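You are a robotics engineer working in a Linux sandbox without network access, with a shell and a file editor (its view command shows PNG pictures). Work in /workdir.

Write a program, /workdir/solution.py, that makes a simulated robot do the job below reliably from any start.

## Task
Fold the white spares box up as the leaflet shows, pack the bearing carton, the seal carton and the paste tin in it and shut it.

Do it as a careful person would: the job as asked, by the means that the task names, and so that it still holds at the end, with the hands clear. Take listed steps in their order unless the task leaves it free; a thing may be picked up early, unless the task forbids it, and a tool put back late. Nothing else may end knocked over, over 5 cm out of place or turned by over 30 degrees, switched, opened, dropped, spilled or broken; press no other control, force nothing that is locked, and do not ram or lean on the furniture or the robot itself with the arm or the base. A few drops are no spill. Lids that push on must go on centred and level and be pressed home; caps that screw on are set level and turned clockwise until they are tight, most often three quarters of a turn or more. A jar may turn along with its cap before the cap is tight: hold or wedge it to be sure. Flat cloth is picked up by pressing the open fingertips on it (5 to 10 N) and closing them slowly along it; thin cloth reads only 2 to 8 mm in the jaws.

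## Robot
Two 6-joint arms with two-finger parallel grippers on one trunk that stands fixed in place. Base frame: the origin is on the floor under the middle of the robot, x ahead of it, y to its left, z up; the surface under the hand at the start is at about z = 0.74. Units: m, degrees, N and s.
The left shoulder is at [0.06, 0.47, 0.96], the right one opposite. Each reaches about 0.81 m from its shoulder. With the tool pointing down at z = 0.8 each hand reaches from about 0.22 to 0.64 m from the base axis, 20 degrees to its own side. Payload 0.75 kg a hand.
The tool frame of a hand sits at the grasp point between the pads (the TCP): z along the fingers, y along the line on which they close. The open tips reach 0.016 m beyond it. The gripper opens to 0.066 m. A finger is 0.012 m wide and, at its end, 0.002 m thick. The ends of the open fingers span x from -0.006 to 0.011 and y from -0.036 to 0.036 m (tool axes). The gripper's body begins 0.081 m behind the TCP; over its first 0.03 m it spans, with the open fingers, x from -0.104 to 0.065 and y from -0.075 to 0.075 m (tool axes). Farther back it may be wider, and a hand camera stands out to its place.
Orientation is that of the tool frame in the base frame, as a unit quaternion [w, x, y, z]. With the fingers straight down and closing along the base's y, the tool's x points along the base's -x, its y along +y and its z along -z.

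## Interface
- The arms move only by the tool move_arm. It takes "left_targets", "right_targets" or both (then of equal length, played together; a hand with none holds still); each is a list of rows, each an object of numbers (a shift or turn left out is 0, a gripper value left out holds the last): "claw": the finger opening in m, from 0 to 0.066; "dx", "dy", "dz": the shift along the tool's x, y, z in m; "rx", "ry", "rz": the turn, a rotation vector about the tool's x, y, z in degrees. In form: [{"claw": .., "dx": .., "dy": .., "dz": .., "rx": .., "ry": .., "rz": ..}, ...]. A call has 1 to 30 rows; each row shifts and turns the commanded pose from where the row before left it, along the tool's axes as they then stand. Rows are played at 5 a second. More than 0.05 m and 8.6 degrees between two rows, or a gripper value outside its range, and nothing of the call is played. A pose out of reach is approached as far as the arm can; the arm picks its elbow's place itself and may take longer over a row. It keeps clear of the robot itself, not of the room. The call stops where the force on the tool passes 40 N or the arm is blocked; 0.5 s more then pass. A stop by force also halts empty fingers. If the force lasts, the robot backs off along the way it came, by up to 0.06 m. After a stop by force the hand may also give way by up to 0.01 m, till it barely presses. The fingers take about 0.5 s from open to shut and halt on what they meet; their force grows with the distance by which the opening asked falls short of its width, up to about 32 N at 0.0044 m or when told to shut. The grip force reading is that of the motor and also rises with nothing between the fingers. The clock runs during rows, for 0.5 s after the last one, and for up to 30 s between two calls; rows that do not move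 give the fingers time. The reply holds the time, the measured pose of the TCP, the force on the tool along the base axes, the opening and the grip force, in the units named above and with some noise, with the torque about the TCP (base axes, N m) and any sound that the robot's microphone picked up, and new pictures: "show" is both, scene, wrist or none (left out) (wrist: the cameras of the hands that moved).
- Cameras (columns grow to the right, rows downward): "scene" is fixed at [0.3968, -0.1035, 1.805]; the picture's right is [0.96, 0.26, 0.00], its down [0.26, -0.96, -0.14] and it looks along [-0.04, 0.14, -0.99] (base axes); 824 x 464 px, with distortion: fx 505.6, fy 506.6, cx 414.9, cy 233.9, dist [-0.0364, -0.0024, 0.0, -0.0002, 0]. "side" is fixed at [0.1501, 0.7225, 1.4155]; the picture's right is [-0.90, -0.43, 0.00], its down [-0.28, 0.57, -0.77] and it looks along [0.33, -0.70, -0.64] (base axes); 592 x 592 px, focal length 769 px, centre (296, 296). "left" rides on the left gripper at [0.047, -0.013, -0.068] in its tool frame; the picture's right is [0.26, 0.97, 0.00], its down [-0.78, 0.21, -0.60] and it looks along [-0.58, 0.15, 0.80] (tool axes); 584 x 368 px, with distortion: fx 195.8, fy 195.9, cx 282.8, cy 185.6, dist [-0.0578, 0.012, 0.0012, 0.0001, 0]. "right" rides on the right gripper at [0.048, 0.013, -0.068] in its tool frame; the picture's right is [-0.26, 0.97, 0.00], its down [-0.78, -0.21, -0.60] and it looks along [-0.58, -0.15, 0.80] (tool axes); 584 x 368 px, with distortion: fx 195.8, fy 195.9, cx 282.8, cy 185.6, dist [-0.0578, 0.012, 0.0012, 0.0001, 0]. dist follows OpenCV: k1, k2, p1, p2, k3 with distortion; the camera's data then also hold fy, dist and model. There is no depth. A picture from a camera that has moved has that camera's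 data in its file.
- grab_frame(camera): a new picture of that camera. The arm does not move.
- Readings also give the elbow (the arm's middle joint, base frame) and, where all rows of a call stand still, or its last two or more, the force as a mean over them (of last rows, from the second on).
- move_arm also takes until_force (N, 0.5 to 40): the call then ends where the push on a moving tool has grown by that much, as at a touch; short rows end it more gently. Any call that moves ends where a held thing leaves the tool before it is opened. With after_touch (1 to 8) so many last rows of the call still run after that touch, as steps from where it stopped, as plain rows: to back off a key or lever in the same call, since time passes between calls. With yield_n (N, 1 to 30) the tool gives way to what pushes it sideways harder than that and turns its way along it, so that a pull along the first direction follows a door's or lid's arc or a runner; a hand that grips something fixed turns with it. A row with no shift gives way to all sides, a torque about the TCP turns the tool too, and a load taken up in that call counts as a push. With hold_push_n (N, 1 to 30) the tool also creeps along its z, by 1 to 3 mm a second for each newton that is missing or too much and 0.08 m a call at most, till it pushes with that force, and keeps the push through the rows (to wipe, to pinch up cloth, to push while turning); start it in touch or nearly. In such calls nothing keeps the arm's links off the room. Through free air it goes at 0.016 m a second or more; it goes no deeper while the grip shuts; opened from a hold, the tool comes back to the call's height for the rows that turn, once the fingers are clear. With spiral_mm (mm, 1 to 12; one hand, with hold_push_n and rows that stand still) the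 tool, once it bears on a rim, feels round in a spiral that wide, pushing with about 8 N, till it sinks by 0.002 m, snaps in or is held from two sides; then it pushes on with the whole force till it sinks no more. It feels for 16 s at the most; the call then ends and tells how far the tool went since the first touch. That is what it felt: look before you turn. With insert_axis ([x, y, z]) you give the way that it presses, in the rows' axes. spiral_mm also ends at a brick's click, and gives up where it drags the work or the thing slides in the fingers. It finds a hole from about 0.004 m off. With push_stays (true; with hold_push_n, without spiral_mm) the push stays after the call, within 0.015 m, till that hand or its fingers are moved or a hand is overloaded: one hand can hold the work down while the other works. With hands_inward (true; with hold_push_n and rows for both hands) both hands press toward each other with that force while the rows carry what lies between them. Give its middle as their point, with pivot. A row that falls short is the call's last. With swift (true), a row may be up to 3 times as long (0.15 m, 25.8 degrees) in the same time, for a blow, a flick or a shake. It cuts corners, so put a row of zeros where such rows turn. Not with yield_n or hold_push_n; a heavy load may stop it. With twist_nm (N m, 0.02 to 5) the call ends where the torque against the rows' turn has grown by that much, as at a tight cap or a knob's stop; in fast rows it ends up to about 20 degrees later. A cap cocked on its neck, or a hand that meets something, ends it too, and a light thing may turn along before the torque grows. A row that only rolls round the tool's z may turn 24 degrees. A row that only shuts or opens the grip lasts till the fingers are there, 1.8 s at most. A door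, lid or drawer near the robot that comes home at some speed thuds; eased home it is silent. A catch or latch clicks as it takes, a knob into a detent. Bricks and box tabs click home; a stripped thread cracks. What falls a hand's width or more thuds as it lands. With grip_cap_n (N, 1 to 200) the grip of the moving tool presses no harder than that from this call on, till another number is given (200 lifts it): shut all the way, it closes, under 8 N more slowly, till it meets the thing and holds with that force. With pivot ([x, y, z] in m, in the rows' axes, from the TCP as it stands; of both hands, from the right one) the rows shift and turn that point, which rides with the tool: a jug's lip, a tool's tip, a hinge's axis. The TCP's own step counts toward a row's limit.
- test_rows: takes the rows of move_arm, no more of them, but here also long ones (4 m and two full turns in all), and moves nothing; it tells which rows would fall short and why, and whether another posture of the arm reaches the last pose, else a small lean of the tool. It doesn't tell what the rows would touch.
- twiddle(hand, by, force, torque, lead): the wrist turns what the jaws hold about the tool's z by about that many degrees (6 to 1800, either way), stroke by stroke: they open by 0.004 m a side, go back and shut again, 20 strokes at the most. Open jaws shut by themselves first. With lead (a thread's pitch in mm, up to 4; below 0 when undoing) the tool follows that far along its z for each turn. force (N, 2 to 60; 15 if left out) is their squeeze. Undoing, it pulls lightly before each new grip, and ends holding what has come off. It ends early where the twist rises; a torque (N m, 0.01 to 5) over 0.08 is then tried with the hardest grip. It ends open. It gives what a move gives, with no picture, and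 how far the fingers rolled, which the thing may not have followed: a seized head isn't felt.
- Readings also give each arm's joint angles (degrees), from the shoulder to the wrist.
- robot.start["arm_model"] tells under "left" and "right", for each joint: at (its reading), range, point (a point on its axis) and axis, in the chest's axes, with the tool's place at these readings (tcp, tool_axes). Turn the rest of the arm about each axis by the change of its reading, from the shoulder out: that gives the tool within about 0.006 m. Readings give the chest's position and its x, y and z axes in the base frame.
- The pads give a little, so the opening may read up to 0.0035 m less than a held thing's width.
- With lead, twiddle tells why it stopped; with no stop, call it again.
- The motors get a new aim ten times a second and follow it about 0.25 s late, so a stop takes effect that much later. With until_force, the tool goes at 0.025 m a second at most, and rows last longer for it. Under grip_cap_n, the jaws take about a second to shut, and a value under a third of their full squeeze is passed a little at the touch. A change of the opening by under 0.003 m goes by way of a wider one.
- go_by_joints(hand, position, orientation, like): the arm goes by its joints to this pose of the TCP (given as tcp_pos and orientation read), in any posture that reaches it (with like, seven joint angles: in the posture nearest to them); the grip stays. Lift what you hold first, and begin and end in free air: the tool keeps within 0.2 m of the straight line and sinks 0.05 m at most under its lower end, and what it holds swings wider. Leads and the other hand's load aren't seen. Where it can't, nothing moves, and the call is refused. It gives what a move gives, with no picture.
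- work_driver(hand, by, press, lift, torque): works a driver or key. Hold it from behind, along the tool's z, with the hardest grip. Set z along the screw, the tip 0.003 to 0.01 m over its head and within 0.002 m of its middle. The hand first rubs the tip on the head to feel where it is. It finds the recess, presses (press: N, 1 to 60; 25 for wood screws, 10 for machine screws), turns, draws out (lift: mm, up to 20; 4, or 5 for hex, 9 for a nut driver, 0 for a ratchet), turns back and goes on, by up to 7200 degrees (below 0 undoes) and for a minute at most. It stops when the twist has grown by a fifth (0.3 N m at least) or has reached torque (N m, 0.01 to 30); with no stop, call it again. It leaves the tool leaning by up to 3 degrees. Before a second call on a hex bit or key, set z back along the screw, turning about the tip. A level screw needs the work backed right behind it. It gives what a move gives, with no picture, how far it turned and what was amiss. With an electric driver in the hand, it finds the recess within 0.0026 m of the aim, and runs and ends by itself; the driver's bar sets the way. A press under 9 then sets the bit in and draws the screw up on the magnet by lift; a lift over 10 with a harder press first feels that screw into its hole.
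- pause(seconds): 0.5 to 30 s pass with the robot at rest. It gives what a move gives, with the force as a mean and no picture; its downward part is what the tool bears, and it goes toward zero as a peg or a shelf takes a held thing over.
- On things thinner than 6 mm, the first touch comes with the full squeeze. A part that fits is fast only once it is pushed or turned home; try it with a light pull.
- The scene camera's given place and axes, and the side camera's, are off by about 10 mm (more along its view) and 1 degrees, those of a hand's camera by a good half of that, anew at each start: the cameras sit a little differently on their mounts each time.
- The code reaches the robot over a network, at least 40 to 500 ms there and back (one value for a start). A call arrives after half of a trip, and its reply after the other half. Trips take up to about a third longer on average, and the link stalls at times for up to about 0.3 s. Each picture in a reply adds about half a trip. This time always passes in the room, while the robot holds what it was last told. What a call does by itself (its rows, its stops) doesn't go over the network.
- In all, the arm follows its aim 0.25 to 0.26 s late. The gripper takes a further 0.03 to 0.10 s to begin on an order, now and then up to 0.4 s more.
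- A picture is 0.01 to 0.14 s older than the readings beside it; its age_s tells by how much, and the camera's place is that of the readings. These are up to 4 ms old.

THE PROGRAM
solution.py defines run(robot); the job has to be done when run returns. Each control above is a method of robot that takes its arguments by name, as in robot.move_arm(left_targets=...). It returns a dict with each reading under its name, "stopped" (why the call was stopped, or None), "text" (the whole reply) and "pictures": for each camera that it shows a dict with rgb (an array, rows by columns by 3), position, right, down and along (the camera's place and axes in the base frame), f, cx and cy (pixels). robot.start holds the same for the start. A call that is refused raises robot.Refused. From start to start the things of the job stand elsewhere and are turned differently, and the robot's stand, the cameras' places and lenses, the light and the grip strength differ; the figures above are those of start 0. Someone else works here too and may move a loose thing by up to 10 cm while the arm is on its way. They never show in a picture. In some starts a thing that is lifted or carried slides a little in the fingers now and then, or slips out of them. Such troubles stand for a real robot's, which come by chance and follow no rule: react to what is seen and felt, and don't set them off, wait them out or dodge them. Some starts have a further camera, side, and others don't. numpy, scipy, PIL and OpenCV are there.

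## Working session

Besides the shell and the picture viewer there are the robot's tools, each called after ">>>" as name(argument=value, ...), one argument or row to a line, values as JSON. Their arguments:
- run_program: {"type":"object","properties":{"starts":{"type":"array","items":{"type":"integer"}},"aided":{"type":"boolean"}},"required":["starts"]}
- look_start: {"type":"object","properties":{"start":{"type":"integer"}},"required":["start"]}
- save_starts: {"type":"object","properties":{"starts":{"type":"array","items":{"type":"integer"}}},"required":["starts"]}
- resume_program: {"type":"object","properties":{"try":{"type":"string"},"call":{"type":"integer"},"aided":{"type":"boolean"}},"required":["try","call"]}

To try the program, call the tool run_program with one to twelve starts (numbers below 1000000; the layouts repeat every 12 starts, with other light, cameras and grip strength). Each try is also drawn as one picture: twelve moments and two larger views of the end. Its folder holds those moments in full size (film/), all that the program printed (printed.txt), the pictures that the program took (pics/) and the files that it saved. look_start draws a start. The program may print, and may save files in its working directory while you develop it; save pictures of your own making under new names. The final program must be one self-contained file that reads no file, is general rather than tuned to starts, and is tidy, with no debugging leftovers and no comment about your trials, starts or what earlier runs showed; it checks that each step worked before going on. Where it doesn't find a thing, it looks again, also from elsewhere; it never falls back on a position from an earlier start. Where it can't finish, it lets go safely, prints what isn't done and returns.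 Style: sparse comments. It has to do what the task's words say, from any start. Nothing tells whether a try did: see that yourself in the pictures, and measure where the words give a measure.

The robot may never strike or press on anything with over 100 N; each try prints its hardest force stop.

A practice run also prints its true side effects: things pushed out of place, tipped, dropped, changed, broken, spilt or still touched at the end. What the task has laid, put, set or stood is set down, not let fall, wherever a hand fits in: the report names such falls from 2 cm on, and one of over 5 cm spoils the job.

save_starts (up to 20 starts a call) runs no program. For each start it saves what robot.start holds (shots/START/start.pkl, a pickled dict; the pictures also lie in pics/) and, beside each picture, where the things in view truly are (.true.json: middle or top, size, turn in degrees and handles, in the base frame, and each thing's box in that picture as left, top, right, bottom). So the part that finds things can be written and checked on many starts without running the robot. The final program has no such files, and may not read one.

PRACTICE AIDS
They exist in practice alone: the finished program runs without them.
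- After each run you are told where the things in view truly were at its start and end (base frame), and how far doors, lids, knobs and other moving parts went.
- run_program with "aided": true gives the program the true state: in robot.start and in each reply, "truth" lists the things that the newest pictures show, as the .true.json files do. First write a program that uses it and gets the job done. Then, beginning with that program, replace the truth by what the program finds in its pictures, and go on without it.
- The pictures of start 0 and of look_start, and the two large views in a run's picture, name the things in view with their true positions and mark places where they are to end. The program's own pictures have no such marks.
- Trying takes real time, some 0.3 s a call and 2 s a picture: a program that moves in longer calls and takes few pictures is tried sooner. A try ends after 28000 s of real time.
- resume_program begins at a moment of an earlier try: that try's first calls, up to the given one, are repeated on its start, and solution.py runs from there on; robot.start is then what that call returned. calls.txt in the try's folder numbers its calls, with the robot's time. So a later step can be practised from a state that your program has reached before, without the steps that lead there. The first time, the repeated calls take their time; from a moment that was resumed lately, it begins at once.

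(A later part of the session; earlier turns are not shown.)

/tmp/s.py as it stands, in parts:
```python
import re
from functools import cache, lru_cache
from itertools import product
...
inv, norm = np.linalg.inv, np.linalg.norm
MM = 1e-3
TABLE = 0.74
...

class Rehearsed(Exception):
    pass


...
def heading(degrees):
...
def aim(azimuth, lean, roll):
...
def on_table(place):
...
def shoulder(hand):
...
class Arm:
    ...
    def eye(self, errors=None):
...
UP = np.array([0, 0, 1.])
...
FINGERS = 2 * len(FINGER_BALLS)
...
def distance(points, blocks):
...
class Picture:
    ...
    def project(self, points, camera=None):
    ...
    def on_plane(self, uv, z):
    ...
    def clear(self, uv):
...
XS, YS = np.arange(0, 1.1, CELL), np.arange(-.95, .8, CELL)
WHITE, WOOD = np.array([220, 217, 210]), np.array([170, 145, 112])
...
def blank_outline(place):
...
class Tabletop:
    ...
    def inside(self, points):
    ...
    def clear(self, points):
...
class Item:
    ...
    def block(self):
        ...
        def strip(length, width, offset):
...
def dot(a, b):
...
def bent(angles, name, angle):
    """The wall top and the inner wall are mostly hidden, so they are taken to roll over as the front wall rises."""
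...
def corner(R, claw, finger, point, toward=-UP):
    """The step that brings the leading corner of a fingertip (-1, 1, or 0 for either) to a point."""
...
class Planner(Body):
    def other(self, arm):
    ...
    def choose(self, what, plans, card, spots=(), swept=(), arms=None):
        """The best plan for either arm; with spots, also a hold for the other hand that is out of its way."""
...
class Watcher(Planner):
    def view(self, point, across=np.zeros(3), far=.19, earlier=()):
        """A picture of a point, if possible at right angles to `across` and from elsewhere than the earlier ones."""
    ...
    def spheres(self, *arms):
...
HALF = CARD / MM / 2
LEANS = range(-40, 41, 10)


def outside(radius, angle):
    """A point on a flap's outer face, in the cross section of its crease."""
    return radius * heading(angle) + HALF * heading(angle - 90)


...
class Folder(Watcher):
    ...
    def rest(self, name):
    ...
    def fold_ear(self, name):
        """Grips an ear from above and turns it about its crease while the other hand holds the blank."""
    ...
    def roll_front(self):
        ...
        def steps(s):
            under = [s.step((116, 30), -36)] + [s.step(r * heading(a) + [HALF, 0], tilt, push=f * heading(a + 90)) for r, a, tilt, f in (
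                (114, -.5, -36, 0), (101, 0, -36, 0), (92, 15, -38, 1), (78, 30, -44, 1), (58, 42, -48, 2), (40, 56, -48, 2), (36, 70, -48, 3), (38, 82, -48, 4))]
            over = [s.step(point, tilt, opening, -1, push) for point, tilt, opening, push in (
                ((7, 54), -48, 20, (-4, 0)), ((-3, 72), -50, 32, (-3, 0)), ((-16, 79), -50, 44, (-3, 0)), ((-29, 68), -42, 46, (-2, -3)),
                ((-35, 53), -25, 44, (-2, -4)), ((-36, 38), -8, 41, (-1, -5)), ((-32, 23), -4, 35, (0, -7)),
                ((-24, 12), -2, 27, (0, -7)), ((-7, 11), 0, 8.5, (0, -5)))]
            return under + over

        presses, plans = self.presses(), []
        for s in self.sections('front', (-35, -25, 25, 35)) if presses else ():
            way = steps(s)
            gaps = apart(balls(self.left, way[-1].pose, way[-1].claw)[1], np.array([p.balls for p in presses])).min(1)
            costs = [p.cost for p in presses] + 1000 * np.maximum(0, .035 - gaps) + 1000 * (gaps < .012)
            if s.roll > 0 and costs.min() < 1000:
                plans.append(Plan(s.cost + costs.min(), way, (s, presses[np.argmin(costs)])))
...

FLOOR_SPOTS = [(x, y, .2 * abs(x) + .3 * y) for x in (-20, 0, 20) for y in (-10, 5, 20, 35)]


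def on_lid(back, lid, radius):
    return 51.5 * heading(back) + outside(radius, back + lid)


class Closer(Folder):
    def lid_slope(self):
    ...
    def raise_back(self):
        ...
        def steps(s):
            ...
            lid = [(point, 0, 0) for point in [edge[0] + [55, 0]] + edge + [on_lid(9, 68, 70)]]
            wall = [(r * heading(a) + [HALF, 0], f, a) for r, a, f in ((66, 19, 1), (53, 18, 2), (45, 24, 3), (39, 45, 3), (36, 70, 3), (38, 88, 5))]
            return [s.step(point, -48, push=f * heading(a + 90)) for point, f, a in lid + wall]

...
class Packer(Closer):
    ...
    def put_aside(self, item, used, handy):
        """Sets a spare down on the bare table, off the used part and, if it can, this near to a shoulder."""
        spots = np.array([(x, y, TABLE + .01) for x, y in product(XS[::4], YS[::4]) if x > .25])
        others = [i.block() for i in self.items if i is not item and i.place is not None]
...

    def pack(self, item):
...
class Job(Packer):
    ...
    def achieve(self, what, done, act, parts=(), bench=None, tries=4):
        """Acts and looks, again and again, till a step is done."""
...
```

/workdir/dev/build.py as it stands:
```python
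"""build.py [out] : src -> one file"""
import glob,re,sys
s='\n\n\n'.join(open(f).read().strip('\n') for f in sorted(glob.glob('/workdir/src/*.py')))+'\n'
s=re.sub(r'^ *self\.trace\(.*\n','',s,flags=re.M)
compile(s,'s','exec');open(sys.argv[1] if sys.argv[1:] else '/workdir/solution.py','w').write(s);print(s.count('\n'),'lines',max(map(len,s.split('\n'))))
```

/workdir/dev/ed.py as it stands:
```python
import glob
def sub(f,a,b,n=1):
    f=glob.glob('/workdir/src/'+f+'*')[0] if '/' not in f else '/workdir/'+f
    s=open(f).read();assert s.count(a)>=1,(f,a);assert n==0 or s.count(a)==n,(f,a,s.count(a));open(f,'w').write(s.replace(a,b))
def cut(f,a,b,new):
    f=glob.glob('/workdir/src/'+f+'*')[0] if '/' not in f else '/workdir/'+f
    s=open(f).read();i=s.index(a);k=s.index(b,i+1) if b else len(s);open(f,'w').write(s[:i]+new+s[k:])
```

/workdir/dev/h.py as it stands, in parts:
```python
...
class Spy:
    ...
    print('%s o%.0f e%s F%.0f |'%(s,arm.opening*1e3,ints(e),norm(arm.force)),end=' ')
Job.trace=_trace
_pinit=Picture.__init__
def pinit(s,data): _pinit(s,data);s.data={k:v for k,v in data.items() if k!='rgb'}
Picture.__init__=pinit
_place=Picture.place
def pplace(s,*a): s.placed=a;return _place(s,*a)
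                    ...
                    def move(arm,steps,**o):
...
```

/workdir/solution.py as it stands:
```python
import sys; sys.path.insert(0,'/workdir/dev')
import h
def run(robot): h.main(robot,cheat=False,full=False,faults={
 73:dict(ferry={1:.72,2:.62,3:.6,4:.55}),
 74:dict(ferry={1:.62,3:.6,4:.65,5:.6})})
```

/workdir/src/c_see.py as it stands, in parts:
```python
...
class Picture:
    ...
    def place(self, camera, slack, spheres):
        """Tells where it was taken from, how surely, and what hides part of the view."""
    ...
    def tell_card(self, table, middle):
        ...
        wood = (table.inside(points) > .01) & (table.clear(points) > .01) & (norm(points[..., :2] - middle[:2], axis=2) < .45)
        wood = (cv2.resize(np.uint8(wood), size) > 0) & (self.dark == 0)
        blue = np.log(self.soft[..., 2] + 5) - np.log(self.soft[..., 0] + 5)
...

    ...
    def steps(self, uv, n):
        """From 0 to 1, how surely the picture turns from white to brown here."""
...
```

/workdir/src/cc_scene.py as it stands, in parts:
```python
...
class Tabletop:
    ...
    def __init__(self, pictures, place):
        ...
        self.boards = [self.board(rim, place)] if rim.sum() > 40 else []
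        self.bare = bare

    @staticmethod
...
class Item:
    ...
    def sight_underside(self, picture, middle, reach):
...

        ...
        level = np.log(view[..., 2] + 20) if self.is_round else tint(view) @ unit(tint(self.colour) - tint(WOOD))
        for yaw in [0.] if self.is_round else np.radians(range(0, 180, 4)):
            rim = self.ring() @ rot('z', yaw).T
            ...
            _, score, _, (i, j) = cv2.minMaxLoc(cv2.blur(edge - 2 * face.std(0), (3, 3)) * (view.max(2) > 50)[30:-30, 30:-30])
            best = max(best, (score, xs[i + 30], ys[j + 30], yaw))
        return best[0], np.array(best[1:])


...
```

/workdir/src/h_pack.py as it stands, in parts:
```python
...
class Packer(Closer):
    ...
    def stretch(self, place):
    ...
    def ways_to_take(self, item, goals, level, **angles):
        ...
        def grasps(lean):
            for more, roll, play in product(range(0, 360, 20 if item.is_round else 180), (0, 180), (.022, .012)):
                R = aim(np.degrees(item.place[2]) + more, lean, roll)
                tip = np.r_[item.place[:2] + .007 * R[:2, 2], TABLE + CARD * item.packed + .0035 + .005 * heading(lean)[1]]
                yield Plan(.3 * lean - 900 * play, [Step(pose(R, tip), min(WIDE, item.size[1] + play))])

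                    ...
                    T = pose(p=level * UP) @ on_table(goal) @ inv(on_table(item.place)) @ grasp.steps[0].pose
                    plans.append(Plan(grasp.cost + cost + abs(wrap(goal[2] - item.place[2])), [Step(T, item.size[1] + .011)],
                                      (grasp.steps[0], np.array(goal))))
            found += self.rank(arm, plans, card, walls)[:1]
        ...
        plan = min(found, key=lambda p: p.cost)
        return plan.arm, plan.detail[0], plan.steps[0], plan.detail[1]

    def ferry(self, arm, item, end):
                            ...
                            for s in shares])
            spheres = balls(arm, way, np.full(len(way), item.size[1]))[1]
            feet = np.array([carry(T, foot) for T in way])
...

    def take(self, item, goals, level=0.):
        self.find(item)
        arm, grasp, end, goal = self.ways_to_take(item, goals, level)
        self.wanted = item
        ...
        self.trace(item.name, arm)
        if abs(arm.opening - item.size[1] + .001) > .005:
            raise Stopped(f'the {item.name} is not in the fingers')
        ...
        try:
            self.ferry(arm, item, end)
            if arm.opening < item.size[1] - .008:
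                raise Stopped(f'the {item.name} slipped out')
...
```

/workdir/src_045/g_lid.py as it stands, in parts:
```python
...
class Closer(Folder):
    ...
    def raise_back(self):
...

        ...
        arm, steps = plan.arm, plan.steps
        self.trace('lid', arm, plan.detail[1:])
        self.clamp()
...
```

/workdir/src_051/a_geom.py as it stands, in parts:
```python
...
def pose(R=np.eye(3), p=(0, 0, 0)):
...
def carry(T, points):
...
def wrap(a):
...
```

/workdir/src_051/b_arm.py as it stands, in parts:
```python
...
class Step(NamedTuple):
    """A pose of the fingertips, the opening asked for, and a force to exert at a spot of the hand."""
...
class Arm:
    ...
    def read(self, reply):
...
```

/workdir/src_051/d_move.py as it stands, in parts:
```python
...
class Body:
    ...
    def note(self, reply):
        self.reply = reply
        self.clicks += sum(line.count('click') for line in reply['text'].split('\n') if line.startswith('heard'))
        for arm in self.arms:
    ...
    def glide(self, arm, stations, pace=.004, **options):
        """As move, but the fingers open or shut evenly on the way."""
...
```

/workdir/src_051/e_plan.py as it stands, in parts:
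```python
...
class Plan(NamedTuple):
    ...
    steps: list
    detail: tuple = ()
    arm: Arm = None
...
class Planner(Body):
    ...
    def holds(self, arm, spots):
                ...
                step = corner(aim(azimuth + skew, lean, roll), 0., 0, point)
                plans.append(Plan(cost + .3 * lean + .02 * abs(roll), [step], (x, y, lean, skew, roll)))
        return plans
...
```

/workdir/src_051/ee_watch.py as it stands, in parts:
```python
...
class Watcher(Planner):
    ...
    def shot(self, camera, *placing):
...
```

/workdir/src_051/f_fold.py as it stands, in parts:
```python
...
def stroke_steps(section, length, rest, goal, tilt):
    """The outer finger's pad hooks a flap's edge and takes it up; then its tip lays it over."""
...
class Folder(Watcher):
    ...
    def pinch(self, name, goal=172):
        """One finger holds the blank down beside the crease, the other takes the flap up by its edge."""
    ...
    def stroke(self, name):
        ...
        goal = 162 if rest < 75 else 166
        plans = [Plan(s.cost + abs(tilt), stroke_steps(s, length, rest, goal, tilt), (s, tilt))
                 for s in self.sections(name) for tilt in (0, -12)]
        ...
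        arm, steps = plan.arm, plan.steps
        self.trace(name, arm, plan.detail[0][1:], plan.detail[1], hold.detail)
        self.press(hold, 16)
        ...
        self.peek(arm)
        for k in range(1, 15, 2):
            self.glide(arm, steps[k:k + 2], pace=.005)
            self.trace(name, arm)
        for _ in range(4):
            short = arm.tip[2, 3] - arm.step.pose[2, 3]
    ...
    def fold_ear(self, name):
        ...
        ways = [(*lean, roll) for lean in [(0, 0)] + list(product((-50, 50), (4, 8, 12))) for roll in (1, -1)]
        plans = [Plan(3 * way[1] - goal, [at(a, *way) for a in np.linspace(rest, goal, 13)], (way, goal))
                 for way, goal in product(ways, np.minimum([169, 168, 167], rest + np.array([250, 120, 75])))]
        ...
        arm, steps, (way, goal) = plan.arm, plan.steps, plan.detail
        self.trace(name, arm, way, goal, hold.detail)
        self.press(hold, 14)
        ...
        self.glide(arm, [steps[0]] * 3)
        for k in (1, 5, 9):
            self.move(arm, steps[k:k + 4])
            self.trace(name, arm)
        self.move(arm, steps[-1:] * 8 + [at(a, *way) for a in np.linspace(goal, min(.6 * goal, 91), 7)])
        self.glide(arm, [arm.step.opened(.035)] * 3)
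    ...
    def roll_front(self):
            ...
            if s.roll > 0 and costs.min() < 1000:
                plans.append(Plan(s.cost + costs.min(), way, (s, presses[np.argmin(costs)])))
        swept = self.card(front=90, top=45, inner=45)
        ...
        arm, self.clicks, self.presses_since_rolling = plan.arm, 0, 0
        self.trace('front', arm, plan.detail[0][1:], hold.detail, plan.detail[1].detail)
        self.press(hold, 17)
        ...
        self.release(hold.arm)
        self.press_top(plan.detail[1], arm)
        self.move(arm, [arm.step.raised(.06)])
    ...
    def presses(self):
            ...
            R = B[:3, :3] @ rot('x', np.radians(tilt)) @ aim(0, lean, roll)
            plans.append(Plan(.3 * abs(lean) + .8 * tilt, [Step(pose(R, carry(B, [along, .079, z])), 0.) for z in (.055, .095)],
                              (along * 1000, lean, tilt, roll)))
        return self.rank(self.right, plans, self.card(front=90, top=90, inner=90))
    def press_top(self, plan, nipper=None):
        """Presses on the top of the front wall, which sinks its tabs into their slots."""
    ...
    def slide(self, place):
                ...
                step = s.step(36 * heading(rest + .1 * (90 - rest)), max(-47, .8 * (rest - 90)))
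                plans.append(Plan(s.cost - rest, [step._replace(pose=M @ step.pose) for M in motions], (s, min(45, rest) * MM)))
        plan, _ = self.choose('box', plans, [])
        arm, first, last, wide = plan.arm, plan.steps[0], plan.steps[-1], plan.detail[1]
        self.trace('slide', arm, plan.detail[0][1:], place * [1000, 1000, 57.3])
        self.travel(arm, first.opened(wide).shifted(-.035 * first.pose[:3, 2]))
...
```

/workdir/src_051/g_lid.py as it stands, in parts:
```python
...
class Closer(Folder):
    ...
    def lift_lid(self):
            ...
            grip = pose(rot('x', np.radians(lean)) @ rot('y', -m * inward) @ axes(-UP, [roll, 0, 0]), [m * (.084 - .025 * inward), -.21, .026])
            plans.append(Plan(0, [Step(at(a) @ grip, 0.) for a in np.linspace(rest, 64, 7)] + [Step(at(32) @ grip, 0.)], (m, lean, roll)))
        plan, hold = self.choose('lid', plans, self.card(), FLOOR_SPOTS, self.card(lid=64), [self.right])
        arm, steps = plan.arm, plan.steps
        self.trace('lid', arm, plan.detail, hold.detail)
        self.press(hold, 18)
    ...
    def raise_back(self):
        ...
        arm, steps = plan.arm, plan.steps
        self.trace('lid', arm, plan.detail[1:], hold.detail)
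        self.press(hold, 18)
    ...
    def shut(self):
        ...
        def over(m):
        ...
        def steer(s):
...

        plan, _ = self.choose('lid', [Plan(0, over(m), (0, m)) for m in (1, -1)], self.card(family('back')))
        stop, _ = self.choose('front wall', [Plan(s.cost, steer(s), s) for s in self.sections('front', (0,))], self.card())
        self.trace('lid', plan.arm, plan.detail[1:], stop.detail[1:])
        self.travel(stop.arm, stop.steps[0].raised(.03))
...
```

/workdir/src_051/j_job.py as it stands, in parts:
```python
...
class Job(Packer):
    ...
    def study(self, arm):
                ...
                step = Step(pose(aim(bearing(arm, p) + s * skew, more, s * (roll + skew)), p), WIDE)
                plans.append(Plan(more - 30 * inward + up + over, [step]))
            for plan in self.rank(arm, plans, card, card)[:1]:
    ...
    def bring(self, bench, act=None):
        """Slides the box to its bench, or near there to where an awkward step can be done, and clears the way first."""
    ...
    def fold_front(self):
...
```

```bash
cd /workdir; dev/py - <<'EOF'
from ed import *
sub('h_p','20 if item.is_round else 180), (0, 180)','20 if item.is_round else 90), (0, 180)')
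sub('h_p','R = aim(np.degrees(item.place[2]) + more, lean, roll)','R, width = aim(np.degrees(item.place[2]) + more, lean, roll), item.size[0 if more % 180 else 1]')
sub('h_p','yield Plan(.3 * lean - 900 * play, [Step(pose(R, tip), min(WIDE, item.size[1] + play))])','yield Plan(.3 * lean - 900 * play + 30 * (width > item.size[1]), [Step(pose(R, tip), min(WIDE, width + play))], width)')
sub('h_p','''                    plans.append(Plan(grasp.cost + cost + abs(wrap(goal[2] - item.place[2])), [Step(T, item.size[1] + .011)],
                                      (grasp.steps[0], np.array(goal))))''','''                    plans.append(Plan(grasp.cost + cost + abs(wrap(goal[2] - item.place[2])), [Step(T, min(WIDE, grasp.detail + .011))],
                                      (grasp.steps[0], grasp.detail, np.array(goal))))''')
sub('h_p','return plan.arm, plan.detail[0], plan.steps[0], plan.detail[1]','return plan.arm, plan.steps[0], *plan.detail')
sub('h_p','arm, grasp, end, goal = self','arm, end, grasp, width, goal = self')
sub('h_p','np.full(len(way), item.size[1])','np.full(len(way), arm.opening)')
sub('h_p','arm.opening - item.size[1] + .001','arm.opening - width + .001')
sub('h_p','arm.opening < item.size[1] - .008','arm.opening < width - .008')
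EOF
(timeout 560 dev/py dev/mc.py 0 > /tmp/m0 2>&1 &  timeout 560 dev/py dev/mc.py 3 > /tmp/m1 2>&1; wait); cat /tmp/m0 /tmp/m1
```

```text
62 seal 674,241,-8 stretch 0.66 gaps 199,13,228 0s
68 bear 707,-273,223 stretch 0.68 gaps 200,113,407 0s
68 bear 726,-306,221 stretch 0.69 gaps 229,100,431 0s
3 of 54
71 past 692,-79,-26 stretch 0.74 gaps 149,152,516 0s
1 of 54
```

```bash
cd /workdir; dev/py - <<'EOF'
from ed import *
sub('e_p',", [step], (x, y, lean, skew, roll)))",", [step]))")
sub('f_',"stroke_steps(s, length, rest, goal, tilt), (s, tilt))","stroke_steps(s, length, rest, goal, tilt))")
sub('f_',"self.trace(name, arm, plan.detail[0][1:], plan.detail[1], hold.detail)","self.trace(name, arm, goal)")
sub('f_','''        for k in range(1, 15, 2):
            self.glide(arm, steps[k:k + 2], pace=.005)
            self.trace(name, arm)
''','''        self.glide(arm, steps[1:3], pace=.005)
        self.glide(arm, steps[3:], pace=.004)
        self.trace(name, arm)
''')
sub('f_',"way, goal, hold.detail)","way, goal)")
sub('f_','''        for k in (1, 5, 9):
            self.move(arm, steps[k:k + 4])
            self.trace(name, arm)
''','''        self.move(arm, steps[1:])
        self.trace(name, arm)
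''')
sub('f_',"way, (s, presses[np.argmin(costs)])))","way, presses[np.argmin(costs)]))")
sub('f_',"self.trace('front', arm, plan.detail[0][1:], hold.detail, plan.detail[1].detail)","self.trace('front', arm, 0)")
sub('f_',"self.press_top(plan.detail[1], arm)","self.press_top(plan.detail, arm)")
sub('f_','''            plans.append(Plan(.3 * abs(lean) + .8 * tilt, [Step(pose(R, carry(B, [along, .079, z])), 0.) for z in (.055, .095)],
                              (along * 1000, lean, tilt, roll)))''','''            steps = [Step(pose(R, carry(B, [along, .079, z])), 0.) for z in (.055, .095)]
            plans.append(Plan(.3 * abs(lean) + .8 * tilt, steps))''')
sub('f_',"(s, min(45, rest) * MM)))","min(45, rest) * MM))")
sub('f_',"plan.steps[-1], plan.detail[1]","plan.steps[-1], plan.detail")
sub('f_',"self.trace('slide', arm, plan.detail[0][1:], place","self.trace('slide', arm, place")
sub('g_',"0.)], (m, lean, roll)))","0.)]))")
sub('g_',"self.trace('lid', arm, plan.detail, hold.detail)","self.trace('lid', arm, 0)")
sub('g_',"plan.detail[1:], hold.detail)","plan.detail[1:])")
sub('g_',"Plan(0, over(m), (0, m))","Plan(0, over(m))")
sub('g_',"Plan(s.cost, steer(s), s)","Plan(s.cost, steer(s))")
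sub('g_',"plan.arm, plan.detail[1:], stop.detail[1:])","plan.arm, 0)")
sub('e_p',"    detail: tuple = ()","    detail: object = None")
EOF
for f in src/*.py; do awk -v f=$(basename $f|cut -c1-3) 'length>120 && !/self.trace/{print f":"NR": "$0}' $f; done | wc -l; python3 -c "import pyflakes" ; python3 -c "import black"; python3 --version
```

```text
66
Python 3.13.15Traceback (most recent call last):
  File "<string>", line 1, in <module>
    import pyflakes
ModuleNotFoundError: No module named 'pyflakes'
Traceback (most recent call last):
  File "<string>", line 1, in <module>
    import black
ModuleNotFoundError: No module named 'black'
```

```bash
cd /workdir; cat > dev/wrap.py <<'EOF'
import tokenize,io,glob,ast
W=120
for f in sorted(glob.glob('/workdir/src/*.py')):
    s=open(f).read();ref=ast.dump(ast.parse(s));skip=set()
    while 1:
        L=s.split('\n');long=[i for i,l in enumerate(L) if len(l)>W and 'self.trace' not in l and l not in skip]
        if not long: break
        i=long[0];stack=[];c=[];prev=None
        for t in tokenize.generate_tokens(io.StringIO(s).readline):
            if t.start[0]==i+1 and stack and prev.end[0]==i+1 and prev.string not in '([{':
                kind={'for':0,'if':1,'or':1,'and':1,'else':1,'+':3,'-':3,'&':3}.get(t.string) if L[i][t.end[1]:t.end[1]+1]==' ' else None
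                if prev.string==',': kind=2
                col=t.start[1]
                if kind is not None and col<=W+1 and stack[-1]+len(L[i])-col<=W: c.append((len(stack)*4+kind-col/40,col,stack[-1]))
            if t.type==tokenize.OP and t.string in '([{': stack.append(t.end[1])
            if t.type==tokenize.OP and t.string in ')]}': stack.pop()
            prev=t
        if not c: skip.add(L[i]);print('HAND',f[13:16],L[i]);continue
        _,col,ind=min(c);L[i]=L[i][:col].rstrip()+'\n'+' '*ind+L[i][col:]
        if ind>60: print('UGLY',f[13:16],'\n'+L[i])
        s='\n'.join(L)
    assert ast.dump(ast.parse(s))==ref;open(f,'w').write(s)
EOF
python3 dev/wrap.py
```

```text
UGLY c_s 
        wood = (table.inside(points) > .01) & (table.clear(points) > .01) & (norm(points[..., :2] - middle[:2],
                                                                                  axis=2) < .45)
HAND cc_     """Where the table is and where it is bare, from pictures of the flat blank with the dark arms in different places."""
UGLY cc_ 
            _, score, _, (i, j) = cv2.minMaxLoc(cv2.blur(edge - 2 * face.std(0), (3, 3)) * (view.max(2) > 50)[30:-30,
                                                                                                              30:-30])
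HAND cd_     """The box's place and angles from the fixed camera's picture and any others; the part may have bent by any amount."""
HAND f_f                 (114, -.5, -36, 0), (101, 0, -36, 0), (92, 15, -38, 1), (78, 30, -44, 1), (58, 42, -48, 2), (40, 56, -48, 2), (36, 70, -48, 3), (38, 82, -48, 4))]
UGLY f_f 
                ((7, 54), -48, 20, (-4, 0)), ((-3, 72), -50, 32, (-3, 0)), ((-16, 79), -50, 44,
                                                                            (-3, 0)), ((-29, 68), -42, 46, (-2, -3)),
HAND g_l         """One hand backs the front wall, then steers the tuck in. The other holds the back wall up and takes the lid over."""
UGLY g_l 
                (130, 41, 72, 50, 0, 0, 0), (45, 41, 72, 50, 0, 0, 0), (12, 41, 72, 50, 0, 3, 0),
                                                                     (0, 41, 72, 50, 0, 6, 0),
UGLY g_l 
                (0, 41, 72, 52, 35, 6, 0), (0, 40, 90, 52, 90, 6, 0), (0, 40, 90, 31, 90, 5, 0),
                                                                     (3, 40, 90, 31, 90, 0, 0),
UGLY g_l 
                ((15, 40), (0, 0)), ((2, 40), (0, 0)), ((20, 45), (0, 0)), ((20, 80), (0, 0)), ((4, 72), (0, 0)),
                                                                      ((-13, 57), (-4, 0)))]
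HAND h_p         """Sets a spare down off the used part of the table; if it can, this near to a shoulder and not behind the box's lid."""
UGLY h_p 
            way, lid = (spots - shoulder(arm.hand))[:, :2], (carry(on_table(box), [0, -.14, 0])
                                                             - shoulder(arm.hand))[:2]
```

```bash
cd /workdir; dev/py - <<'EOF'
from ed import *
cut('c_s','        wood = (table.inside(points)','        wood = (cv2.resize','''        close = norm(points[..., :2] - middle[:2], axis=2) < .45
        wood = (table.inside(points) > .01) & (table.clear(points) > .01) & close
''')
sub('cc_','from pictures of the flat blank with the dark arms in different places.','from pictures with the dark arms in different places.')
cut('cc_','            _, score, _, (i, j) = cv2.minMaxLoc(cv2.blur','            best = max(best, (score, xs[i + 30]','''            _, score, _, (i, j) = cv2.minMaxLoc(cv2.blur(edge - 2 * face.std(0), (3, 3)) * lit)
''')
sub('cc_','        for yaw in [0.] if self.is_round else np.radians(range(0, 180, 4)):','        lit = view[30:-30, 30:-30].max(2) > 50\n        for yaw in [0.] if self.is_round else np.radians(range(0, 180, 4)):')
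sub('cd_',"and any others; the part may have bent by any amount.","and any others, after a part was bent.")
cut('f_','            under = [s.step((116, 30), -36)]','        presses, plans =','''            under = [s.step(radius * heading(angle) + [HALF, 0], tilt, push=force * heading(angle + 90))
                     for radius, angle, tilt, force in UNDER_FRONT]
            over = [s.step(point, tilt, opening, -1, push) for point, tilt, opening, push in OVER_FRONT]
            return [s.step((116, 30), -36)] + under + over

''')
sub('f_','LEANS = range(-40, 41, 10)\n','''LEANS = range(-40, 41, 10)
UNDER_FRONT = ((114, -.5, -36, 0), (101, 0, -36, 0), (92, 15, -38, 1), (78, 30, -44, 1),
               (58, 42, -48, 2), (40, 56, -48, 2), (36, 70, -48, 3), (38, 82, -48, 4))
OVER_FRONT = (((7, 54), -48, 20, (-4, 0)), ((-3, 72), -50, 32, (-3, 0)), ((-16, 79), -50, 44, (-3, 0)),
              ((-29, 68), -42, 46, (-2, -3)), ((-35, 53), -25, 44, (-2, -4)), ((-36, 38), -8, 41, (-1, -5)),
              ((-32, 23), -4, 35, (0, -7)), ((-24, 12), -2, 27, (0, -7)), ((-7, 11), 0, 8.5, (0, -5)))
''')
cut('g_','        """One hand backs the front wall',"        plan, _ = self.choose('lid', [Plan(0, over(m))",'''        """One hand backs the front wall, then steers the tuck in; the other takes the back wall and the lid over."""
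        def over(finger):
            B, steps = on_table(self.place), []
            for back, z, azimuth, lean, roll, push, down in BEHIND_LID:
                R = B[:3, :3] @ aim(azimuth, lean, 90 * (finger - 1) - roll)
                step = corner(R, .062, finger, carry(B, np.array([0, -83 - back, z]) * MM), B[:3, 1])
                steps.append(step._replace(push=push * B[:3, 1] - down * UP))
            return steps

        def steer(s):
            return [s.step((out, z), -40, push=(-push, 0)) for out, z, push in BEFORE_TUCK]

''')
sub('g_','for y in (-10, 5, 20, 35)]\n','''for y in (-10, 5, 20, 35)]
UNDER_BACK = ((66, 19, 1), (53, 18, 2), (45, 24, 3), (39, 45, 3), (36, 70, 3), (38, 88, 5))
BEHIND_LID = ((130, 41, 72, 50, 0, 0, 0), (45, 41, 72, 50, 0, 0, 0), (12, 41, 72, 50, 0, 3, 0),
              (0, 41, 72, 50, 0, 6, 0), (0, 41, 72, 52, 35, 6, 0), (0, 40, 90, 52, 90, 6, 0),
              (0, 40, 90, 31, 90, 5, 0), (3, 40, 90, 31, 90, 0, 0), (2, 40, 90, 23, 90, 4, 2),
              (1, 40, 90, 17, 90, 5, 5), (0, 40, 90, 13, 90, 4, 10))
BEFORE_TUCK = ((15, 40, 0), (2, 40, 0), (20, 45, 0), (20, 80, 0), (4, 72, 0), (-13, 57, 4))
''')
cut('g_','            wall = [(r * heading(a)','            return [s.step(point, -48','            wall = [(radius * heading(angle) + [HALF, 0], force, angle) for radius, angle, force in UNDER_BACK]\n')
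sub('h_p',"off the used part of the table; if it can, this near to a shoulder and not behind the box's lid.","off the used part of the table, at best this near to a shoulder and not behind the lid.")
cut('h_p','            way, lid = (spots','        spots = np.array([(x, y, TABLE','''            way, lid = ((p - shoulder(arm.hand))[..., :2] for p in (spots, carry(on_table(box), [0, -.14, 0])))
            behind = norm(way * np.minimum(1, dot(way, lid) / dot(way, way)) - lid, axis=1) < .13
            return norm(way, axis=1) + .15 * behind

''')
sub('a_g','import re\n','''"""Folds the spares box, packs the two cartons and the tin in it, and shuts it.

The flat blank is also the target on which arms and cameras are calibrated. Card springs back, so each crease
is bent well past its angle, measured in new pictures, and bent again until it stays.
"""
import re
''')
sub('a_g','class Rehearsed(Exception):\n    pass','class Rehearsed(Exception):\n    """Ends a step that is only being planned, just before its first move."""')
EOF
python3 dev/wrap.py; python3 dev/build.py /tmp/s.py; diff <(cat src_051/{c_see,cc_scene,cd_track,d_move,e_plan,ee_watch,h_pack,j_job}.py) <(cat src/{c_see,cc_scene,cd_track,d_move,e_plan,ee_watch,h_pack,j_job}.py) | grep '^>' | grep -v trace | cut -c3- | grep -B1 '^ \{22,\}' | grep -v '^--' | head -120
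```

```text
2271 lines 120
        xy = cv2.undistortPoints(((uv - self.centre) / self.focal).reshape(-1, 1, 2), np.eye(3),
                                 self.dist).reshape(uv.shape)
        self.card = np.float32(np.clip(3 * (blue - (low + high) / 2) / (high - low + 1e-3), -1,
                                       wood) * (self.dark == 0))
        levels = np.dstack([colour * [1.3, 1],
                            .25 * cv2.GaussianBlur(np.log(value + 5), (0, 0), .7)]).astype(np.float32)
            layers = ((np.r_[top, top + foot], .6 * self.colour), (top, self.colour),
                      (strip(.88, .58, -.13), .92 * WHITE),
            cv2.fillConvexPoly(drawn, cv2.convexHull(np.int32((points[:, :2] * 2000 + 83.5) * 8)), colour.tolist(),
                               shift=3)
    for corners in np.int32(picture.project(CORNERS @ np.swapaxes(frames[:, :3, :3], 1, 2)
                                            + frames[:, None, :3, 3]) * 8):
            best = max(best, (most, share,
                              *picture.on_plane(picture.project(middle) + (u - half, v - half), middle[2])[:2], yaw))
            matches.append((panel[index],
                            inv(frames)[panel[index]] @ np.c_[points[index], np.ones(len(index))][..., None], uv, n))
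                cost = (.3 * lean + .03 * (abs(skew) + abs(roll)) + 250 * more
                        + 50 * (sight @ across + .2 * norm(across)) ** 2
        return self.shot(arm.hand, arm.tip @ arm.eye(), (.006, .002),
                         np.r_[self.spheres(self.other(arm)), self.spheres(arm)[:FINGERS]])
        if cv2.pointPolygonTest(np.float32(blank_outline(self.place)[:, :2]), tuple(map(float, middle[:2])),
                                True) > -reach:
                tip = np.r_[item.place[:2] + .007 * R[:2, 2],
                            TABLE + CARD * item.packed + .0035 + .005 * heading(lean)[1]]
                yield Plan(.3 * lean - 900 * play + 30 * (width > item.size[1]),
                           [Step(pose(R, tip), min(WIDE, width + play))], width)
                    plans.append(Plan(grasp.cost + cost + abs(wrap(goal[2] - item.place[2])),
                                      [Step(T, min(WIDE, grasp.detail + .011))],
                                      (grasp.steps[0], grasp.detail, np.array(goal))))
            way = np.array([pose(arm.true(a + s * (b - a))[:3, :3],
                                 start.pose[:3, 3] + s * chord + np.sin(np.pi * s) * aside)
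        spots = np.array([(x, y, TABLE + .01) for x, y in product(XS[::4], YS[::4]) if x > .25
                          and self.stretch((x, y)) < .69])
        self.take(item, [(*spots[k, :2], item.place[2] + yaw, cost[k]) for k in best
                         for yaw in np.radians(range(0, 360, 30))])
        return np.concatenate([np.linspace(o, np.roll(o, 1, 0), 4, endpoint=False).reshape(-1, 3)
                               for o in outlines]) * [1, 1, 0]
        return np.array([distance(points + .005 * UP, [item.block()]).min(-1) < .014 if item.place is not None
                         and not item.packed
                if act is None or all(self.feasible(act, places[k] + [u, v, 0])
                                      for u, v in product((-.005, .005), repeat=2)):
        points = np.concatenate([carry(on_table(p), self.rim()) for p in way[2:]]
                                + [carry(on_table(way[-1]), flat(FINGER_ROOM[bench]))])
            self.achieve(f'the {item.name} is in the way', lambda: not self.in_the_way(points)[k],
                         lambda: self.clear_away(item, way))
            self.achieve('no side is up', lambda: self.rest(name) > 52
                         or self.feasible(lambda: self.slide(place), self.place),
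            self.achieve('an ear is not in', lambda: self.rest(name) > (80 if 'front' in name else 87),
                         lambda: self.fold_ear(name),
            self.achieve(f'the {item.name} is not packed', lambda: item.packed, lambda: self.pack(item), bench='lid',
                         tries=6)
```

```bash
cd /workdir; dev/py - <<'EOF'
from ed import *
import re,glob
def rs(p,old,new):
    f=glob.glob('/workdir/src/%s*'%p)[0];s=open(f).read();pat=r'\s+'.join(map(re.escape,old.split()))
    assert len(re.findall(pat,s))==1,old;open(f,'w').write(re.sub(pat,lambda m:new,s))
rs('c_s',"xy = cv2.undistortPoints(((uv - self.centre) / self.focal).reshape(-1, 1, 2), np.eye(3), self.dist).reshape(uv.shape)",
"""bent = ((uv - self.centre) / self.focal).reshape(-1, 1, 2)
        xy = cv2.undistortPoints(bent, np.eye(3), self.dist).reshape(uv.shape)""")
rs('c_s',"self.card = np.float32(np.clip(3 * (blue - (low + high) / 2) / (high - low + 1e-3), -1, wood) * (self.dark == 0))",
"""sureness = 3 * (blue - (low + high) / 2) / (high - low + 1e-3)
        self.card = np.float32(np.clip(sureness, -1, wood) * (self.dark == 0))""")
rs('cc_',"levels = np.dstack([colour * [1.3, 1], .25 * cv2.GaussianBlur(np.log(value + 5), (0, 0), .7)]).astype(np.float32)",
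"levels = np.float32(np.dstack([colour * [1.3, 1], .25 * cv2.GaussianBlur(np.log(value + 5), (0, 0), .7)]))")
rs('cc_',"(strip(.88, .58, -.13), .92 * WHITE), (strip(.76, .18, -.04), .6 * WHITE), (strip","(strip(.88, .58, -.13), .92 * WHITE), (strip(.76, .18, -.04), .6 * WHITE),\n                      (strip")
rs('cc_',"cv2.fillConvexPoly(drawn, cv2.convexHull(np.int32((points[:, :2] * 2000 + 83.5) * 8)), colour.tolist(), shift=3)",
"""corners = cv2.convexHull(np.int32((points[:, :2] * 2000 + 83.5) * 8))
            cv2.fillConvexPoly(drawn, corners, colour.tolist(), shift=3)""")
rs('cd_',"for corners in np.int32(picture.project(CORNERS @ np.swapaxes(frames[:, :3, :3], 1, 2) + frames[:, None, :3, 3]) * 8):",
"""points = CORNERS @ np.swapaxes(frames[:, :3, :3], 1, 2) + frames[:, None, :3, 3]
    for corners in np.int32(picture.project(points) * 8):""")
rs('cd_',"best = max(best, (most, share, *picture.on_plane(picture.project(middle) + (u - half, v - half), middle[2])[:2], yaw))",
"""x, y, _ = picture.on_plane(picture.project(middle) + (u - half, v - half), middle[2])
            best = max(best, (most, share, x, y, yaw))""")
rs('cd_',"matches.append((panel[index], inv(frames)[panel[index]] @ np.c_[points[index], np.ones(len(index))][..., None], uv, n))",
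"""on_panel = inv(frames)[panel[index]] @ np.c_[points[index], np.ones(len(index))][..., None]
            matches.append((panel[index], on_panel, uv, n))""")
rs('ee_',"return self.shot(arm.hand, arm.tip @ arm.eye(), (.006, .002), np.r_[self.spheres(self.other(arm)), self.spheres(arm)[:FINGERS]])",
"""hiding = np.r_[self.spheres(self.other(arm)), self.spheres(arm)[:FINGERS]]
        return self.shot(arm.hand, arm.tip @ arm.eye(), (.006, .002), hiding)""")
rs('h_p',"if cv2.pointPolygonTest(np.float32(blank_outline(self.place)[:, :2]), tuple(map(float, middle[:2])), True) > -reach:",
"""card = np.float32(blank_outline(self.place)[:, :2])
        if cv2.pointPolygonTest(card, tuple(map(float, middle[:2])), True) > -reach:""")
rs('h_p',"spots = np.array([(x, y, TABLE + .01) for x, y in product(XS[::4], YS[::4]) if x > .25 and self.stretch((x, y)) < .69])",
"""spots = np.array([(x, y, TABLE + .01) for x, y in product(XS[::4], YS[::4])
                          if x > .25 and self.stretch((x, y)) < .69])""")
rs('j_',"return np.array([distance(points + .005 * UP, [item.block()]).min(-1) < .014 if item.place is not None and not item.packed else np.zeros(points.shape[:-2], bool) for item in self.items])",
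"""loose = [[] if item.place is None or item.packed else [item.block()] for item in self.items]
        return np.array([distance(points + .005 * UP, blocks).min(-1) < .014 for blocks in loose])""")
rs('j_',"self.achieve('no side is up', lambda: self.rest(name) > 52 or self.feasible","self.achieve('no side is up',\n                         lambda: self.rest(name) > 52 or self.feasible")
rs('j_',"lambda: self.fold_ear(name), name, 'ears', 7)","lambda: self.fold_ear(name), name, 'ears', 7)")
rs('j_',"lambda: self.pack(item), bench='lid', tries=6)","lambda: self.pack(item),\n                         bench='lid', tries=6)")
EOF
python3 dev/build.py /tmp/s.py; python3 - <<'EOF'
import ast,re,collections
s=open('/tmp/s.py').read();t=ast.parse(s)
w=collections.Counter(re.findall(r'\w+',s))
names=[n.name for n in ast.walk(t) if isinstance(n,(ast.FunctionDef,ast.ClassDef))]+[n.id for b in t.body if isinstance(b,ast.Assign) for n in ast.walk(b) if isinstance(n,ast.Name)]
print('unused',[n for n in names if w[n]<2])
for f in ast.walk(t):
    if isinstance(f,ast.FunctionDef):
        st={n.id for n in ast.walk(f) if isinstance(n,ast.Name) and isinstance(n.ctx,ast.Store)}|{a.arg for a in f.args.args};ld={n.id for n in ast.walk(f) if isinstance(n,ast.Name) and isinstance(n.ctx,ast.Load)}
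        if st-ld-{'_','self'}: print(f.name,st-ld-{'_','self'})
st={n.attr for n in ast.walk(t) if isinstance(n,ast.Attribute) and isinstance(n.ctx,ast.Store)};ld={n.attr for n in ast.walk(t) if isinstance(n,ast.Attribute) and isinstance(n.ctx,ast.Load)};print(st-ld)
EOF
grep -n 'trace\|print(' /tmp/s.py; sed -n '/^BENCHES/,/^def flat/p;/def fold_front/,/def pack_all/p' /tmp/s.py; (dev/py dev/dry.py 045_start14/0077 | tail -2 | cut -c1-200) 2>&1 | tail -5
```

```text
2268 lines 120
unused ['run']
anchor {'xy'}
{'reply', 'bare'}
2267:            print(f'Not done: {", ".join(list(steps)[k:])}. Reason: {trouble}.')
BENCHES = ({'sides': ((.405, -.035, 3), (.035, .05, 16)), 'ears': ((.382, -.025, 3), (.016, .022, 9)),
            'front': ((.405, -.025, 3), (.022, .022, 8)), 'wing+': ((.42, -.035, 2), (.045, .05, 12)),
            'wing-': ((.425, -.03, 8), (.03, .05, 7)), 'lid': ((.415, -.02, 1), (.025, .035, 7))},
           {'sides': ((.38, -.16, -26), (.025, .025, 8)), 'ears': ((.375, -.175, -26), (.016, .016, 6)),
            'front': ((.376, -.16, -29), (.018, .022, 5)), 'wing+': ((.41, -.14, -15), (.045, .05, 14)),
            'wing-': ((.425, -.13, -10), (.03, .04, 7)), 'lid': ((.42, -.125, -11), (.022, .025, 5))})
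RADIANS = np.array([1, 1, np.pi / 180])
FINGER_ROOM = {'sides': list(product((-150, 150), range(-60, 61, 30))), 'ears': [(0, 0)],
               'front': [(x, 215) for x in range(-50, 51, 25)],
               'wing+': [(140, -230), (140, -200)], 'wing-': [(-140, -230), (-140, -200)],
               'lid': [(0, -345), (0, -375)]}
MUST_BEAR = [(-70, -60), (-70, 40), (70, 60), (0, 145), (-70, -260)]
VIEWS = {'left': [(0, 120, 130, 10, 0, -50), (90, 110, 50, 15, 40, 0), (-70, 110, 60, 20, -50, -90),
                  (-60, -60, 50, 40, 0, -130),
                  (80, -60, 50, 40, 0, 30), (60, 60, 70, 30, -30, 100), (-30, 150, 40, 5, 0, 40)],
         'right': [(0, -150, 130, 10, 0, -50), (90, -260, 50, 15, 40, 0), (-70, -250, 60, 20, -50, -90),
                   (-60, 60, 50, 40, 0, -130),
                   (80, 60, 50, 40, 0, 30), (80, -110, 60, 25, -40, 100), (-60, -110, 40, 5, 0, 40)]}


def flat(points):
    def fold_front(self):
        self.achieve('the inner wall is flat', lambda: self.rest('inner') > 3.5, lambda: self.pinch('inner'), 'inner',
                     'ears', 5)
        self.achieve('the front wall is not locked', lambda: self.rest('front') > 84
                     and self.clicks + self.presses_since_rolling > 1,
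                     self.lock_front, 'front', 'front', 7)

    def fold_lid(self):
        for name in ('wing+', 'wing-'):
            self.achieve('a lid wing is not up', lambda: self.rest(name) > 91, lambda: self.pinch(name), name, name, 14)
        self.achieve('the lid flap is not up', lambda: self.rest('tuck') > 55, lambda: self.pinch('tuck', 124), 'tuck',
                     'lid', 10)
        self.bring('lid')
        for item in self.items:
            self.achieve(f'the {item.name} is out of reach', lambda: self.handy(item), lambda: self.fetch(item))
        self.achieve('the lid is flat', lambda: self.lid_slope() > 10, self.lift_lid, 'lid', 'lid')
        self.achieve('the back wall is flat', lambda: self.lid_slope() > 60, self.raise_back, 'lid', 'lid')
        self.check('front')
        self.fold_front()

    def pack_all(self):
666 lid R 0: => 405,-25,3 
DONE n=718 t=1469 real=52 cpu=53 Sn88 Sf88 Efn93 Eff93 Ebn93 Ebf93 F90 T90 I90 B90 L90 Wn95 Wf95 K88
```

```bash
cd /workdir; dev/py - <<'EOF'
from ed import *
cut('j_',"VIEWS = {","\n\ndef flat",'''VIEWS = {'left': [(0, 120, 130, 10, 0, -50), (90, 110, 50, 15, 40, 0), (-70, 110, 60, 20, -50, -90),
                  (-60, -60, 50, 40, 0, -130), (80, -60, 50, 40, 0, 30), (60, 60, 70, 30, -30, 100),
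                  (-30, 150, 40, 5, 0, 40)],
         'right': [(0, -150, 130, 10, 0, -50), (90, -260, 50, 15, 40, 0), (-70, -250, 60, 20, -50, -90),
                   (-60, 60, 50, 40, 0, -130), (80, 60, 50, 40, 0, 30), (80, -110, 60, 25, -40, 100),
                   (-60, -110, 40, 5, 0, 40)]}
''')
cut('j_',"    def fold_front(self)","    def fold_lid",'''    def fold_front(self):
        self.achieve('the inner wall is flat', lambda: self.rest('inner') > 3.5,
                     lambda: self.pinch('inner'), 'inner', 'ears', 5)
        self.achieve('the front wall is not locked',
                     lambda: self.rest('front') > 84 and self.clicks + self.presses_since_rolling > 1,
                     self.lock_front, 'front', 'front', 7)

''')
cut('j_',"        self.achieve('the lid flap is not up'","        self.bring('lid')",'''        self.achieve('the lid flap is not up', lambda: self.rest('tuck') > 55,
                     lambda: self.pinch('tuck', 124), 'tuck', 'lid', 10)
''')
sub('d_m','        self.reply = reply\n','')
sub('cc_','        self.bare = bare\n','')
sub('dev/h.py','Job.trace=_trace\n','Job.trace=_trace\n_note=Job.note\ndef note(j,r): j.reply=r;return _note(j,r)\nJob.note=note\n')
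EOF
python3 dev/build.py; cp -r src src_054; cp solution.py dev/solution_054.py
```

```text
2266 lines 120
```

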